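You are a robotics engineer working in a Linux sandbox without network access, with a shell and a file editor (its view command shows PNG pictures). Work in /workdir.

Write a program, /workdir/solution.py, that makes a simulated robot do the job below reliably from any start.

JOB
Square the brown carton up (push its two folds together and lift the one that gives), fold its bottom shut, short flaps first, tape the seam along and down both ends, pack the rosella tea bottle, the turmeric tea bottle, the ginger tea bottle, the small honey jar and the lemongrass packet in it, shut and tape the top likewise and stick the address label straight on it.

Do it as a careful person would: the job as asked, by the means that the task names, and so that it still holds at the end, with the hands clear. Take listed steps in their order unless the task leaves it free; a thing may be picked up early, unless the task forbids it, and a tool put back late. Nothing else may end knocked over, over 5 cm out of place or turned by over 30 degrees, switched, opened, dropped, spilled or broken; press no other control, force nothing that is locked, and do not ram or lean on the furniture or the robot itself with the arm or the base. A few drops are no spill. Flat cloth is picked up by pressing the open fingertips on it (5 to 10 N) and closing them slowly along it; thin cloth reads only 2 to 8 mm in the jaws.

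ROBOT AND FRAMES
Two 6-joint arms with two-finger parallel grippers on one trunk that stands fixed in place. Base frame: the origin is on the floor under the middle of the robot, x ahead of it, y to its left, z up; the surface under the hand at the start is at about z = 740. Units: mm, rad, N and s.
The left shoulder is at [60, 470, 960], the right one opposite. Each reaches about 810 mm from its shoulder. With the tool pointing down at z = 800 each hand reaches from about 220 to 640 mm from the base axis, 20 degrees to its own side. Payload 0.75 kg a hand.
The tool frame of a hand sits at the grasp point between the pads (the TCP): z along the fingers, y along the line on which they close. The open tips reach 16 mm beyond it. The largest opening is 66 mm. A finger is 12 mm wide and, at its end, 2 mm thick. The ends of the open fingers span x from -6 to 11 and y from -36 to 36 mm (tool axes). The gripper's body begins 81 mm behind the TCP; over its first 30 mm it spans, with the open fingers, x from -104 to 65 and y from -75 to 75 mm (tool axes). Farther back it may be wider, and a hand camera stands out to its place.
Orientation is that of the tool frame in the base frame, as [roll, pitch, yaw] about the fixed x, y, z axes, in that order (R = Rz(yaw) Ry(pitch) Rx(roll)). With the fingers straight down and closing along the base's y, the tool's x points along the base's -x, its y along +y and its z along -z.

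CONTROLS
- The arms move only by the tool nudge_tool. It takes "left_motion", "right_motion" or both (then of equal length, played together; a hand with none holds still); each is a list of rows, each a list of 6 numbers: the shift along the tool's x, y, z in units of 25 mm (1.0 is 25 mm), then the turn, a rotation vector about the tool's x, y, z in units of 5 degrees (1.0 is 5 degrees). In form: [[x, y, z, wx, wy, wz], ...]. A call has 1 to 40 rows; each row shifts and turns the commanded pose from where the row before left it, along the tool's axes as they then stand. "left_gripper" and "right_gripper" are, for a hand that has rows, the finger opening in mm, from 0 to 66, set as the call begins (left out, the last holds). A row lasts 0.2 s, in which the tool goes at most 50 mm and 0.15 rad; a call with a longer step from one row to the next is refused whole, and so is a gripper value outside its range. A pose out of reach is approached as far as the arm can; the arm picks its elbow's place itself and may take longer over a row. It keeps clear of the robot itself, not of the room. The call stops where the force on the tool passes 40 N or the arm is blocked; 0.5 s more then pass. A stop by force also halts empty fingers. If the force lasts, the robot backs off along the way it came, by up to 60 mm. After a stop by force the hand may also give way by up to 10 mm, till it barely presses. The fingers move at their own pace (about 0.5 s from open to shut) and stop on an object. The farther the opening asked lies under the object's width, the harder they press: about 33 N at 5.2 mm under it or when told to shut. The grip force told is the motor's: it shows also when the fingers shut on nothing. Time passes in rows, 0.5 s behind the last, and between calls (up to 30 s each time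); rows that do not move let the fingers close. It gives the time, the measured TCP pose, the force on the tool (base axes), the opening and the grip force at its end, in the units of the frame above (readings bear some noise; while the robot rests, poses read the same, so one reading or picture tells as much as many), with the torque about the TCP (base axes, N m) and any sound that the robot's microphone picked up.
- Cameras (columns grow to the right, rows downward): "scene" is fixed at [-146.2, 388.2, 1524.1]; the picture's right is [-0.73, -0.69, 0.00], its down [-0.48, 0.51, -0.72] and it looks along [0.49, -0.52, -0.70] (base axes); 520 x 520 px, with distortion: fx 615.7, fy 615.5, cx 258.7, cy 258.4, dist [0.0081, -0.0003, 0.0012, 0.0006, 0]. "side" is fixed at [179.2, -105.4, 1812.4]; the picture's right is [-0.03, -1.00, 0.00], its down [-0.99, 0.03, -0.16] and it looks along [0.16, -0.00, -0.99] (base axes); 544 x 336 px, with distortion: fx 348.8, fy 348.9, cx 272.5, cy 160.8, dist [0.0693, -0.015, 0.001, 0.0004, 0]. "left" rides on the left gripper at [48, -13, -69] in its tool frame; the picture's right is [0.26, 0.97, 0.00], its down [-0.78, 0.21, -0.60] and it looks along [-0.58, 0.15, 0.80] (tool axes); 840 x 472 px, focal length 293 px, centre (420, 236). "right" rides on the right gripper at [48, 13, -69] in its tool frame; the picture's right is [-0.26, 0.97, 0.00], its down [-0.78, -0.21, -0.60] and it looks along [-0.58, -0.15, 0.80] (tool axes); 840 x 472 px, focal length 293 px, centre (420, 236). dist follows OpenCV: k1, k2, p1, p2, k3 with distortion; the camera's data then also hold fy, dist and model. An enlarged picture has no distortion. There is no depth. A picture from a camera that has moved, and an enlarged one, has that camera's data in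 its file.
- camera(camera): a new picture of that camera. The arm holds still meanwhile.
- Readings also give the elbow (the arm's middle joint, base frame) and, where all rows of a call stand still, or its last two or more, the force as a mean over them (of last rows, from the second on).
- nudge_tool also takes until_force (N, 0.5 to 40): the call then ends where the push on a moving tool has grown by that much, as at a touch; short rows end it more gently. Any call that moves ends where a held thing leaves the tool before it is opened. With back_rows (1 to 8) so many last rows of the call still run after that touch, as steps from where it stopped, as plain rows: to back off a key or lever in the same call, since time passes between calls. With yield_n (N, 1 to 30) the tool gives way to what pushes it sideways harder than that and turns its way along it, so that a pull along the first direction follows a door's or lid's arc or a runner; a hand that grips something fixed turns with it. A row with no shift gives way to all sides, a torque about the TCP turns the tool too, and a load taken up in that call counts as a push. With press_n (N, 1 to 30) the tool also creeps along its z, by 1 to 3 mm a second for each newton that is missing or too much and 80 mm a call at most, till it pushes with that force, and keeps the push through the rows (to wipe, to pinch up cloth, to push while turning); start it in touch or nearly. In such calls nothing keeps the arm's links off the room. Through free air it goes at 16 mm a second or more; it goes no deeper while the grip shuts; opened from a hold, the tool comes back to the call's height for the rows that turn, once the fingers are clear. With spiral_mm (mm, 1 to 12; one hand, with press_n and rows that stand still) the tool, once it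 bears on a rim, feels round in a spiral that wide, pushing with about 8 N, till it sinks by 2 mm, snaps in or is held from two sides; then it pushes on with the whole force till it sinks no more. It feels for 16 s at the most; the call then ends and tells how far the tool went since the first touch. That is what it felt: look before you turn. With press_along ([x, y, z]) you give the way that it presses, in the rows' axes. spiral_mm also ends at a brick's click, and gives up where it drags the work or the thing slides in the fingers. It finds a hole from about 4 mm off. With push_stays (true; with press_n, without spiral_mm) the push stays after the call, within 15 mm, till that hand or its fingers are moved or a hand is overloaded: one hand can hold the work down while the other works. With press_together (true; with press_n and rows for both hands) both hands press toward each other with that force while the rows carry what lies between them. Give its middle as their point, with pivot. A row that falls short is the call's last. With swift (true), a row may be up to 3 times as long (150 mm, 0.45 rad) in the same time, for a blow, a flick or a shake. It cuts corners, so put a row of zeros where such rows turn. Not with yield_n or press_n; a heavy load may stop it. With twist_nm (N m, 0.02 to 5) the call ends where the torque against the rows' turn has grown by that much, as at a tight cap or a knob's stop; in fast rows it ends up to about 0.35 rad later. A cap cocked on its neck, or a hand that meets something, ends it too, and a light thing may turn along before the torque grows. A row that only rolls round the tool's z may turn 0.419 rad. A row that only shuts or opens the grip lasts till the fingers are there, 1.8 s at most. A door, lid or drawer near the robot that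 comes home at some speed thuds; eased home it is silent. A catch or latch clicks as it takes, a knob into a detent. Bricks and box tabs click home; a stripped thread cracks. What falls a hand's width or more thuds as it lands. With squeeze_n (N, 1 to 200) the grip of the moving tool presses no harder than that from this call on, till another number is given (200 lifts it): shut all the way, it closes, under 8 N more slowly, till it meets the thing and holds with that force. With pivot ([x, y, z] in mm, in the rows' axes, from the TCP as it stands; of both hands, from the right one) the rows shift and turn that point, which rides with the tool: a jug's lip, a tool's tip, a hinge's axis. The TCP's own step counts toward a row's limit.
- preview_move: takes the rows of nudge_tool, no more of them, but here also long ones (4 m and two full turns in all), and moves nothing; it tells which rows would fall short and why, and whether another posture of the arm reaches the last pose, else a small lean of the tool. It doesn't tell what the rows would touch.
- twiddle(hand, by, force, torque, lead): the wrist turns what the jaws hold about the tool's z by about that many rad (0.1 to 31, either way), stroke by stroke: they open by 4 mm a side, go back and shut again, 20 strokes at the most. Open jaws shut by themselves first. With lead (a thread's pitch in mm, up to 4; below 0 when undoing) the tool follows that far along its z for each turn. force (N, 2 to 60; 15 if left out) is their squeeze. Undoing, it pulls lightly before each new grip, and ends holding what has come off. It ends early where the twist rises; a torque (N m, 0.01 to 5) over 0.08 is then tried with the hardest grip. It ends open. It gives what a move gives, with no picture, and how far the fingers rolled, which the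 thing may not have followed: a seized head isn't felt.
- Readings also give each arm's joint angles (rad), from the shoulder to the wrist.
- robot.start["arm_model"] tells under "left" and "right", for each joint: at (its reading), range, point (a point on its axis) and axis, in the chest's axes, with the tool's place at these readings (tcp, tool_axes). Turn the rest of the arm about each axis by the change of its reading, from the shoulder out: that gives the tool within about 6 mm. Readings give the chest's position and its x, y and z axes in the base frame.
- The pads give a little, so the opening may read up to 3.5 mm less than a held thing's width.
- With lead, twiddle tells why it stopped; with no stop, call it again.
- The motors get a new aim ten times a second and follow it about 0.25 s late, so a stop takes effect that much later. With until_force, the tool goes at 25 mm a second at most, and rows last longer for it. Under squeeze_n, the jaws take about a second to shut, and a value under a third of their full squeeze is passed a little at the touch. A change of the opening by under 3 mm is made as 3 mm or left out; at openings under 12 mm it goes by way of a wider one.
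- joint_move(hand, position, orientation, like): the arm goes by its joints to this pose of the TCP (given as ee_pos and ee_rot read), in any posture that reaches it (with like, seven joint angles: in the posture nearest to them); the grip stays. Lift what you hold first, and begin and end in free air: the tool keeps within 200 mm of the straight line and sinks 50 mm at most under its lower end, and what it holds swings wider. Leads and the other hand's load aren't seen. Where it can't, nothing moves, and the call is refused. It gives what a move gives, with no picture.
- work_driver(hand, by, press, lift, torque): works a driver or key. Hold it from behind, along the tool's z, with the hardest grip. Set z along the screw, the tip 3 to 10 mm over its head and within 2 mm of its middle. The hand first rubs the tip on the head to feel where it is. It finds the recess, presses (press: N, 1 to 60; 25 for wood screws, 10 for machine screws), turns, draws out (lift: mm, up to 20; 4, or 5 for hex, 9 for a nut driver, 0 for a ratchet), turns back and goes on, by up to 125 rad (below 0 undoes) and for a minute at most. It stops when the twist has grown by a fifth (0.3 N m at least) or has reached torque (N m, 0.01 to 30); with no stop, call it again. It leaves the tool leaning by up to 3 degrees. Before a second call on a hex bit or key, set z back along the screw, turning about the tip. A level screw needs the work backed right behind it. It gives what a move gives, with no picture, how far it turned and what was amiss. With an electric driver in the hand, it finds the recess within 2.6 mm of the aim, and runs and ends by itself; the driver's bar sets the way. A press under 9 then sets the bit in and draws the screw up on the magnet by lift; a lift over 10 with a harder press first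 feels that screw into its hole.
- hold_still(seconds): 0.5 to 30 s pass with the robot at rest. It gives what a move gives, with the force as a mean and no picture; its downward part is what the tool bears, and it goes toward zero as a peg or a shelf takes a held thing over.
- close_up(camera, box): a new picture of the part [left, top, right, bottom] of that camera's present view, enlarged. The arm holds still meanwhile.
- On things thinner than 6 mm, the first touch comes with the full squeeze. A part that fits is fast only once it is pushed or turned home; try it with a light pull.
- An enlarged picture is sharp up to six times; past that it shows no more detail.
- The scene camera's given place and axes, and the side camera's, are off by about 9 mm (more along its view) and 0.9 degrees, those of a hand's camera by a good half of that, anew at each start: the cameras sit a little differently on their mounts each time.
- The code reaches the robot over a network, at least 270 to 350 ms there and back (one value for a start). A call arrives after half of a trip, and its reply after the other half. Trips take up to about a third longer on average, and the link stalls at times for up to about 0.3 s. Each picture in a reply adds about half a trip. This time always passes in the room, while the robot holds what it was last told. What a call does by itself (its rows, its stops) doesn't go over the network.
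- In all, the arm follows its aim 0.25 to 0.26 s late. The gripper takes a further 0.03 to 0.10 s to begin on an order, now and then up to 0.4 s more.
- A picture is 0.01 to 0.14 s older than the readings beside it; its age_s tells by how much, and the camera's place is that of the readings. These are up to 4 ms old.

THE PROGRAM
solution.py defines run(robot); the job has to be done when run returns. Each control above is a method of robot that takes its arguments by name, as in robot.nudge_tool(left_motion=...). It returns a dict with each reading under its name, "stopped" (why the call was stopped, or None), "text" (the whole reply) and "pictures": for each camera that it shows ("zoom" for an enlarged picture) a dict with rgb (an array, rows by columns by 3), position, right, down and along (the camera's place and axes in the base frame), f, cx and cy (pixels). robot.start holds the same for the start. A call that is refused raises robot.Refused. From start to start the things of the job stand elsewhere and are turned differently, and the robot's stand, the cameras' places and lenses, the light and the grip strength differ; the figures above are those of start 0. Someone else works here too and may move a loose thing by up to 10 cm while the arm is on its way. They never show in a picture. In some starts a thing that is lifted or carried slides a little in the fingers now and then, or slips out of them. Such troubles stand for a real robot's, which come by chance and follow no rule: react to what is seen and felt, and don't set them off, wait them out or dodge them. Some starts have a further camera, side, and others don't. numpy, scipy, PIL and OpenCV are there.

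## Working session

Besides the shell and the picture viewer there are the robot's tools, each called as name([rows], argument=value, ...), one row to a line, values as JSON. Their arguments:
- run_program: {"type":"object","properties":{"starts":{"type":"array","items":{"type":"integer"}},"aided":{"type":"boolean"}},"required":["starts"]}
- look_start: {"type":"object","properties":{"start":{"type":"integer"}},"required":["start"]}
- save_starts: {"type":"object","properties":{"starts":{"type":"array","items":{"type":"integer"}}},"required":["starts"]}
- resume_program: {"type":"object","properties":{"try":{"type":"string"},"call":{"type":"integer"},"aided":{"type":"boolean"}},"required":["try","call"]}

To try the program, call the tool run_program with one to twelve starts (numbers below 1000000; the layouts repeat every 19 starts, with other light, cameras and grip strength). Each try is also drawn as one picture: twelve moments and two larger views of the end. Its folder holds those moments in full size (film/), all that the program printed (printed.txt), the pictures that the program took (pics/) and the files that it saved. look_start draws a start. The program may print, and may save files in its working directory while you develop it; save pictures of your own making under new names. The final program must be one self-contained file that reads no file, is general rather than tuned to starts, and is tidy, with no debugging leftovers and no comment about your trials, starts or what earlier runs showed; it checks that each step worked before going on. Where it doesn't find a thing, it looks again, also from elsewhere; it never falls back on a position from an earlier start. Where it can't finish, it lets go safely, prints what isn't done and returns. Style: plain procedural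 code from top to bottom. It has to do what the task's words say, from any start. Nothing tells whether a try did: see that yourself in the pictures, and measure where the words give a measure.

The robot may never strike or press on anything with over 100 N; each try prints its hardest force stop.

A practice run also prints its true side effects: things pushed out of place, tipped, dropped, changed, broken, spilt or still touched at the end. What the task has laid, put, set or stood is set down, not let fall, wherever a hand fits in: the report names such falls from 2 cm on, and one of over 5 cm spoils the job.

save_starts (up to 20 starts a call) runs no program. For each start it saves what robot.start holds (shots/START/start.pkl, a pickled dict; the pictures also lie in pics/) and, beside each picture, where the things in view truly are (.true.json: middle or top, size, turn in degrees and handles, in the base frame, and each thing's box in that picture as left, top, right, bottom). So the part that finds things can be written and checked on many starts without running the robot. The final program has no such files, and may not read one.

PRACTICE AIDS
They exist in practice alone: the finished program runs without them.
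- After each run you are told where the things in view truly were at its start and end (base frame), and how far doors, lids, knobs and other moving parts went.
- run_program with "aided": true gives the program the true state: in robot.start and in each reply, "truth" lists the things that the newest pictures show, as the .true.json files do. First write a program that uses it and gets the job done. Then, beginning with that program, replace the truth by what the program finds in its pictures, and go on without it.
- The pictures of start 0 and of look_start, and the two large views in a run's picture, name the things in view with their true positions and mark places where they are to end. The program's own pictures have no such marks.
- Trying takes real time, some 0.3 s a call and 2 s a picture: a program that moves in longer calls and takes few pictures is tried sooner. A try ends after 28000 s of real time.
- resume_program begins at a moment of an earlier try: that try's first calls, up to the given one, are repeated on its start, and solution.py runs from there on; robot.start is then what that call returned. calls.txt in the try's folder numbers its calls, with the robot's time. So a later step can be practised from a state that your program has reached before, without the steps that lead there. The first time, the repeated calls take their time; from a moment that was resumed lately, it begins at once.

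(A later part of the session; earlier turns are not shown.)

```bash
cd /workdir/dev; cat tail.py; grep -n "make_room\|look_for_goods" s*.py; cat s2.py
```

```text
_run = run
def run(robot):
    for t in robot.start.get("truth", []): TRUTH[t["name"]] = dict(t, n=G["n"])
    try:
        _run(robot)
    except Exception:
        import traceback
        note("CRASH", [l.strip()[:150] for l in traceback.format_exc().splitlines() if not set(l) <= set(" ~^") and 'File' not in l][3:], G.get("why"))
    note("END", G["n"], round(G["now"]["time_s"]), "MB", resource.getrusage(0).ru_maxrss // 1024)
    if REC: REC[-1]["G"] = state()
    pickle.dump(REC, open("rec.pkl", "wb")); pickle.dump(KEPT, open("kept.pkl", "wb"))
s1.py:80:    look_for_goods()
s1.py:86:def look_for_goods():
s1.py:312:def make_room(busy=(), margin=14):
s1.py:327:        look_for_goods()
s2.py:278:        make_room(busy_balls(plan))
s2.py:302:    make_room(np.vstack([tube_balls(C, 0) for C in path]), 5)
s5.py:180:        look_for_goods()
s5.py:181:        make_room()


CORNER = (-6, 0, 16)
# Opening of the tube and tilt of its lowest wall, lean of the left and the right hand (degrees), squeeze (N), share of the way made.
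SQUEEZE = ((30, 4, 18, 22, 14, 0.13), (45, 6, 28, 20, 11, 0.33), (60, 6, 40, 20, 8, 0.57), (75, 6, 46, 20, 6, 0.8), (84, 4, 50, 20, 5, 1))
OVERBEND = 136
# As the tube is bent past square and eased back: its opening, and the right fingertip's lead (mm) and push (N), leftward and upward.
BEND_OVER = ((88, (0, 0), (4, -12)), (100, (0, 0), (3, -12)), (115, (8, 5), (2, -7)), (128, (12, 3), (1, -6)), (OVERBEND, (5, 0), (0, -9)),
             (116, (6, 0), (0, -3)), (102, (4, 0), (0, -1)), (92, (2, 0), (0, 0)))
WALLS, STILTS, UPRIGHT = 131, 207, 138


def folds(opening, tilt):
    """The left and the right fold in the flat carton's frame."""
    a, c = rad(tilt), rad(opening - tilt)
    return np.array([0, 220 * math.cos(a) - 110, 220 * math.sin(a)]), np.array([0, -150 * math.cos(c) - 110, 150 * math.sin(c)])


def fold_hands(F, points, leans, turn):
    """Both hands, fingers shut, with their leading corners at two points of the carton's frame."""
    return [F @ tip_at(p, down(heading, rad(lean)), CORNER) for p, lean, heading in zip(points, leans, (rad(turn - 90), rad(90)))]


def lying_frame(F, shear):
    """The rim's frame of the opened tube that lies in the flat carton's frame F."""
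    return F @ pose([-WALLS / 2, 78.5 * math.sin(rad(shear)), 78.5 * math.cos(rad(shear))], Ry(-math.pi / 2))


def tube_balls(B, shear):
    panels = panels_of(B, shear, (0, 0, 0, 0), STILTS)
    return np.array([[*(a + (b - a) * u + (c - a) * v), 3] for a, b, c, _ in panels for u in np.linspace(0, 1, 9) for v in np.linspace(0, 1, 5)])


def flat_balls(F):
    points = grid((-140, 141), (-260, 111), 8, 20).reshape(-1, 3) + [0, 5, 0]
    return np.c_[at(F, points), np.full(len(points), 6)]


def fixtures():
    return obstacles("table", "flat", "carton", "inside", *GOODS)


def overbent_balls(F):
    return tube_balls(lying_frame(F, OVERBEND - 88), OVERBEND - 88)


def opened_poses(F0, F1, turn):
    """Both hands' poses from the flat carton in F0 to the opened tube in F1."""
    first = fold_hands(F0, ([0, 115, 2], [0, -270, 2]), (12, 22), turn)
    later = [fold_hands(blend(F0, F1, share), folds(opening, tilt), leans, turn) for opening, tilt, *leans, _, share in SQUEEZE]
    return list(zip([raised(T, 60) for T in first], first, *later))


def pinch_pose(B, tilt=0, back=0):
    """The left hand on the free edge of the upper long flap."""
    R = Ry(rad(tilt)) @ axes([0, -math.sin(rad(40)), -math.cos(rad(40))], Y)
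    return B @ pose([76.8, 45, 65], R) @ pose([0, 0, -back])


def tipped(B, degrees):
    """The lying tube's frame when it is tipped over its far lower edge."""
    edge = B @ pose([-78.5, 0, -STILTS])
    return edge @ pose([0, 0, 0], Ry(rad(degrees))) @ inv(edge) @ B


def standing_path(B):
    """The tube's frames from tipped up to standing at the work place, with the most room that the left arm's reach allows."""
    middle, best = pose([0, 0, -WALLS / 2]), (-1000, None)
    first, last, yaw = tipped(B, 25) @ middle, raised(G["work"], STILTS) @ middle, math.atan2(-B[0, 1], B[1, 1])
    for lift, late in itertools.product((0, 75), (1, 2, 4, 0.5)):
        path = []
        for s in np.linspace(0, 1, 13)[1:]:
            tip = rad(25 + 65 * min(1, s * 1.2))
            C = pose(blend(first, last, s)[:3, 3], Rz(yaw + (heading_of(G["work"]) - yaw) * s ** late) @ Ry(tip - math.pi / 2))
            C[2, 3] = TABLE + 141.5 * math.sin(tip) + 78.5 * math.cos(tip) + 18 + lift * min(1, 4 * s, 4 - 4 * s)
            wrist = at(pinch_pose(C @ inv(middle)), [0, 0, -HAND]) - SHOULDER["left"]
            C[:2, 3] -= unit(wrist[:2]) * max(0, np.linalg.norm(wrist[:2]) - math.sqrt(594 ** 2 - wrist[2] ** 2))
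            path.append(C @ inv(middle))
        room = min(distance(np.vstack([tube_balls(C, 0) for C in path]), fixtures()), room_for("left", [pinch_pose(C) for C in path], 4, fixtures()))
        best = max(best, (min(room, 25) - lift / 15, path), key=lambda b: b[0])
    note("standing room", round(best[0], 1))  #D
    return best[1]


def squaring_plan():
    """Where the flat carton is best opened, where the tube is to end, and how the left hand is turned for it."""
    solids, nearest, ends, starts = fixtures(), max(322, G["table"]["near"] + 95), [], []
    for x in nearest + np.array([0, 15, 30]):
        for y in range(-290, -209, 10):
            for turn in (0, 15, 30):
                F = pose([x, y, TABLE])
                left, right = opened_poses(F, F, turn)
                room = min(room_for("left", left[-1:], 0, solids), room_for("right", right[-1:], 0, solids),
                           distance(overbent_balls(F), solids),
                           room_for("left", [pinch_pose(lying_frame(shifted(F, [0, -10, 0]), -4), 25, back) for back in (0, 50)], 36, solids) + 10)
                ends.append((min(room, 20) - turn / 15 - abs(y + 240) / 20 - (x - nearest) / 30, F, turn))
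    _, F1, turn = max(ends, key=lambda e: e[0])
    for x in nearest + np.arange(-5, 80, 10):
        for y in range(-250, -69, 10):
            F = pose([x, y, TABLE])
            room = min(flat_room(F, F1, turn), 2 + min(flat_room(shifted(F, d), F1, turn) for d in ([8, -8, 0], [0, 10, 0])))
            starts.append((min(room, 20) - abs(x - F1[0, 3]) / 20 - np.linalg.norm(F[:3, 3] - G["flat"][:3, 3]) / 40, F))
    note("plan", round(max(e[0] for e in ends), 1), round(max(s[0] for s in starts), 1), show_frame(max(starts, key=lambda s: s[0])[1]), show_frame(F1), turn)  #D
    return max(starts, key=lambda s: s[0])[1], F1, turn


def flat_room(F0, F1, turn):
    solids, (left, right) = fixtures(), opened_poses(F0, F1, turn)
    return min(distance(flat_balls(F0), solids) + 4, room_for("left", left[:4], 0, solids), room_for("right", right[:4], 0, solids))


def drag_path(F, goal):
    """Frames through which the flat carton slides to the goal in two legs; it only turns while it slides crosswise."""
    solids, best = fixtures(), (-1000, None)
    need = 450 * abs(wrapped(heading_of(goal) - heading_of(F)))
    for shift in grid((-90, 91), (-90, 91), 0, 22.5).reshape(-1, 3):
        via = shifted(blend(F, goal, 0.5), shift)
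        across = np.abs([(via - F)[:3, 3] @ F[:3, 0], (goal - via)[:3, 3] @ goal[:3, 0]]) + 1
        via[:3, :3] = blend(F, goal, across[0] / across.sum())[:3, :3]
        path = [blend(a, b, t) for a, b in ((F, via), (via, goal)) for t in (0.25, 0.5, 0.75, 1)]
        room = min(distance(np.vstack([flat_balls(C) for C in path[1:]]), solids), at(via, [0, -75, 0])[0] - G["table"]["near"] - 70)
        best = max(best, (min(room, 15) - max(0, need - across.sum()) / 15 - np.linalg.norm(shift) / 50, path), key=lambda b: b[0])
    return best[1]


def busy_balls(plan):
    """Balls that cover the room which opening the carton, standing it up and working on it take."""
    F0, F1, turn = plan
    F, B = G["flat"], raised(G["work"], UPRIGHT)
    path = [] if fit_to_open(F, plan) else drag_path(F, F0)
    left = list(opened_poses(F0 if path else F, F1, turn)[0]) + [pivot_pose(raised(G["work"], 92), back) for back in (0, 35)]
    balls = [flat_balls(C) for C in path] + [arm_balls("left", ik("left", T), 0) for T in left]
    balls += [tube_balls(C, 0) for C in standing_path(lying_frame(shifted(F1, [0, 15, 0]), 0))] + [overbent_balls(shifted(F1, [0, 15, 0]))]
    return np.vstack(balls + [[(*at(B, [120, y, -70]), 45) for y in range(-100, 101, 40)]])


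def fit_to_open(F, plan):
    _, F1, turn = plan
    return abs(heading_of(F)) < rad(8) and -32 < F[0, 3] - F1[0, 3] < 80 and flat_room(F, F1, turn) > min(8, flat_room(*plan) - 5)


def look_for_flat():
    rest()
    sought(find_flat, "flat carton", views_of(at(G["flat"], [0, -75, 0]), 300))
    audit_carton("flat")  #D


def drag(leg):
    """Slide the flat carton through these frames under the right hand's open fingertips, set where it trails round as it should."""
    F = G["flat"]
    across, turn = (leg[-1] - F)[:3, 3] @ leg[1][:3, 0], wrapped(heading_of(leg[-1]) - heading_of(F))
    offs = sorted((-140, -100, -55, 0, 50, 95, 145), key=lambda off: abs(turn + across * off / (off ** 2 + 60000)) + abs(off) / 5000)
    points = [[0, off - 75, min(9, 11 + off / 21)] for off in offs]
    holds_ = [tip_at(p, F[:3, :3].T @ down(bearing("right", at(leg[1], p)))) for p in points]
    D = max(holds_, key=lambda D: min(8, room_for("right", [C @ D for C in [F] + leg], 66, obstacles("table", "flat"))))
    note("drag", show_frame(F), show_frame(leg[-1]), round(across), D[1, 3].round())  #D
    go("right", raised(F @ D, 50), 66)
    mv("right", raised(F @ D, 13), step=12)
    mv("right", F @ D, step=3)
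    D = raised(D, (tool("right") - F @ D)[2, 3])
    mv("right", F @ D, push=-10 * Z, rest=3)
    way = ((leg[-1] - F) @ D)[:3, 3]
    mv("right", [C @ D for C in leg], push=4.5 * way / max(10, np.linalg.norm(way)) - 10 * Z, step=6, turn=0.03)
    st("dragged", ["right"])  #D
    rel("right", [0, 0, 0], rest=2)
    rel("right", [0, 0, 60], step=10)
    lay_flat(leg[-1])


def touch(hand, T):
    """Lower bit by bit onto the table, which is expected near pose T; returns the pose in which the hand lies on it."""
    mv(hand, raised(T, 20), step=15)
    mv(hand, raised(T, 11), step=3)
    free = (tool(hand) - G["aim"][hand])[2, 3]
    for height in range(9, -6, -2):
        mv(hand, raised(T, height))
        if (tool(hand) - G["aim"][hand])[2, 3] > free + 2.4:
            break
    st(f"touch {height} {tool(hand)[2, 3] - T[2, 3]:.1f}", [hand])  #D
    return raised(T, tool(hand)[2, 3] - T[2, 3])


def fingertips(F):
    return np.array([at(inv(F) @ tool(hand), CORNER) for hand in SHOULDER])


def press_folds(turn):
    """Take the flat carton between the fingertips; the right one has to bear on the edge of the lower layer, not under it."""
    F, R = G["flat"], G["flat"][:3, :3]
    left, right = fold_hands(F, ([0, 115, 0], [0, -270, 0]), (12, 22), turn)
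    go("left", raised(left, 60), 0)
    go("right", raised(right, 60), 0)
    left, level = raised(touch("left", left), -2), raised(touch("right", right), 3)
    right = shifted(level, settle("right", shifted(level, R @ [0, 5, 0]), tolerance=0.6) + R @ [0, 22, 0])
    for _ in range(4):
        mv("right", right, step=3)
        for push in (9, 18):
            move(left, right, push={"left": R @ [0, -0.85 * push, -7], "right": R @ [0, push, 0]}, rest=2)
        miss = (level - tool("right"))[2, 3]
        note("fold miss", miss)  #D
        if abs(miss) < 1.3:
            return left, right
        move(left, right, push={"left": -7 * Z}, rest=2)
        right = raised(right, miss / 2)
        mv("right", shifted(right, R @ [0, -22, 0]), step=3)
    raise Trouble("the right fingertip does not keep its height")


def open_tube(F1, turn):
    """Push the two folds together, lift the right one, and bend the tube past square so that it stays so."""
    F, R = G["flat"], G["flat"][:3, :3]
    flat = press_folds(turn)
    width = math.dist(*fingertips(F))
    mv("right", shifted(flat[1], R @ [0, 3, 35]), push=R @ [0, 18, 0], step=3)
    st("lifted"); cs()  #D
    offsets = fingertips(F) - folds(16.4, 0)
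    if abs(offsets[0, 1] - offsets[1, 1] - 4) > 14:
        raise Trouble("the fingertips did not catch the carton's folds")
    for opening, tilt, *leans, push, share in SQUEEZE:
        left, right = fold_hands(blend(F, F1, share), offsets + folds(opening, tilt), leans, turn)
        squeeze = unit(at(left, CORNER) - at(right, CORNER)) * push
        move(left, right, push={"left": -squeeze, "right": squeeze}, step=8, turn=0.04)
        st(f"{opening} {width - math.dist(*fingertips(F)):.1f}"); cs()  #D
        if opening == 45 and math.dist(*fingertips(F)) > width - 7:
            move(*flat, push={"left": R @ [0, -10, 0], "right": R @ [0, 10, 0]}, step=8, turn=0.04)
            move(*flat, rest=2)
            raise Trouble("the carton's folds do not give")
    for opening, lead, push in BEND_OVER:
        if opening == 100:
            rel("left", [0, 30, 40], step=10)
            rel("left", [0, 75, 110], step=15)
        with contextlib.suppress(Trouble):
            right = fold_hands(F1, offsets + folds(opening, 0) + [0, *lead], (50, 20), turn)[1]
            mv("right", right, push=[0, *push], step=8 - 4 * (opening == OVERBEND))
        st(opening, ["right"]); cs()  #D
    rel("right", [0, -25, 25], step=8)
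    del G["room"]["flat"]
    place_carton(B=lying_frame(shifted(F1, offsets.mean(0) * [1, 1, 0] + 26 * Y), -4), shear=-4, flaps=(0, 0, 0, 0), depth=STILTS)


def views_from_above(ends, out):
    """Pictures of the carton that the right hand takes from over its ends, and those of the fixed cameras."""
    B, views = G["carton"]["B"], []
    top = max(np.vstack(panels_of(**G["carton"]))[:, 2].max() + 45, B[2, 3] + 110)
    for side in ends:
        heading = math.atan2(-side * B[1, 1], -side * B[0, 1])
        poses = [pose([*at(B, [0, (out - k * 4) * side, 0])[:2], top], down(heading, rad(6 - k * 2))) for k in range(12)]
        go("right", next((T for T in poses if room_for("right", [T], 66, G["room"]["board"]) > 20), poses[-1]), 66)
        views.append(picture("right"))
    return views + views_of(at(B, [0, 0, -50]), 240, ())


def look_at_carton(span, flap_span=0, out=85):
    """Measure the opened carton anew, in ever wider searches if it is not where it should be; returns the views."""
    views, believed, best = views_from_above((1, -1), out), dict(G["carton"]), (0, None)
    keep("carton", views)  #D
    near = [(span, (0, 0, 0), 0), (45, (0, 0, 0), 0), (45, (0, 0, 0), -14), (60, (0, 0, 22), 0), (60, (0, 0, -22), 0), (100, (0, 0, 0), 0)]
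    far = [(50, (x, y, turn), 0) for turn in (0, 25, -25, 50, -50, 75, -75) for x in (0, 70, -70) for y in (0, 70, -70)]
    for k, (search, shift, shear) in enumerate(near + far):
        if best[0] > (0.45 if k < len(near) else 0.36):
            break
        place_carton(**dict(believed, B=nudged(believed["B"], shift), shear=believed["shear"] + shear))
        score = fit_carton(views, search, flap_span)
        if score > best[0] + 0.01:
            best = score, dict(G["carton"])
            audit_carton(f"carton {score:.2f}")  #D
    place_carton(**best[1] if best[0] > 0.33 else believed)
    if best[0] <= 0.33:
        raise Trouble("the carton is not seen in the shape that it should have")
    if k > len(near):
        fit_carton(views, 25, flap_span)
    return views


def square_up():
    plan = squaring_plan()
    for _ in range(12):
        make_room(busy_balls(plan))
        try:
            if not fit_to_open(G["flat"], plan):
                path = drag_path(G["flat"], plan[0])
                drag(path[:4])
                drag(path[4:])
                look_for_flat()
                continue
            open_tube(*plan[1:])
        except Trouble as why:
            report(why)
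            withdraw(*SHOULDER)
            look_for_flat()
            continue
        rest("right", "left")
        look_at_carton(25)
        return
    raise Trouble("the carton does not open")


def lift_tube():
    """Pinch the upper bottom flap, turn the tube upright and set it on its top flaps at the work place."""
    B, goal = G["carton"]["B"], raised(G["work"], STILTS)
    path = standing_path(B)
    make_room(np.vstack([tube_balls(C, 0) for C in path]), 5)
    rest("right")
    go("left", pinch_pose(B, 25, 50), 36)
    mv("left", pinch_pose(B, 25), step=8)
    rel("left", [0, 0, 0], grip=0, rest=5, squeeze_n=12)
    st("pinch", ["left"]); cs()  #D
    mv("left", pinch_pose(tipped(B, 6), 19), step=3)
    mv("left", [pinch_pose(tipped(B, a), 25 - a) for a in (10, 15, 20, 25)], step=8, grip=0, squeeze_n=200)
    st("tipped", ["left"]); spy()  #D
    if not 0.8 < gap("left") < 7:
        raise Trouble("the flap is not in the jaws")
    G["load"]["left"] = (1.1, [0, 0, 110])
    mv("left", [pinch_pose(C) for C in path], step=12, turn=0.07)
    st("carried", ["left"]); spy()  #D
    place_carton(B=goal, shear=G["carton"]["shear"] - 3)
    mv("left", pinch_pose(raised(goal, 10)), step=8)
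    mv("left", pinch_pose(raised(goal, -1)), step=4)


def stand_up():
    for _ in range(4):
        try:
            lift_tube()
        except Trouble as why:
            report(why)
        G["load"]["left"] = None
        set_grip("left", 30, squeeze_n=200)
        mv("left", G["aim"]["left"] @ pose([0, 0, -55]), step=10)
        rest("left")
        look_at_carton(25, 15)
        if G["carton"]["B"][2, 2] > 0.9:
            return
    raise Trouble("the carton does not stand up")


def pivot_pose(C, back=0):
    """The left hand's shut fingertips on the axis about which the carton is turned over."""
    return C @ tip_at([78.5 + back, 0, 10], down(rad(205), rad(52)), (2, 0, 15))
```

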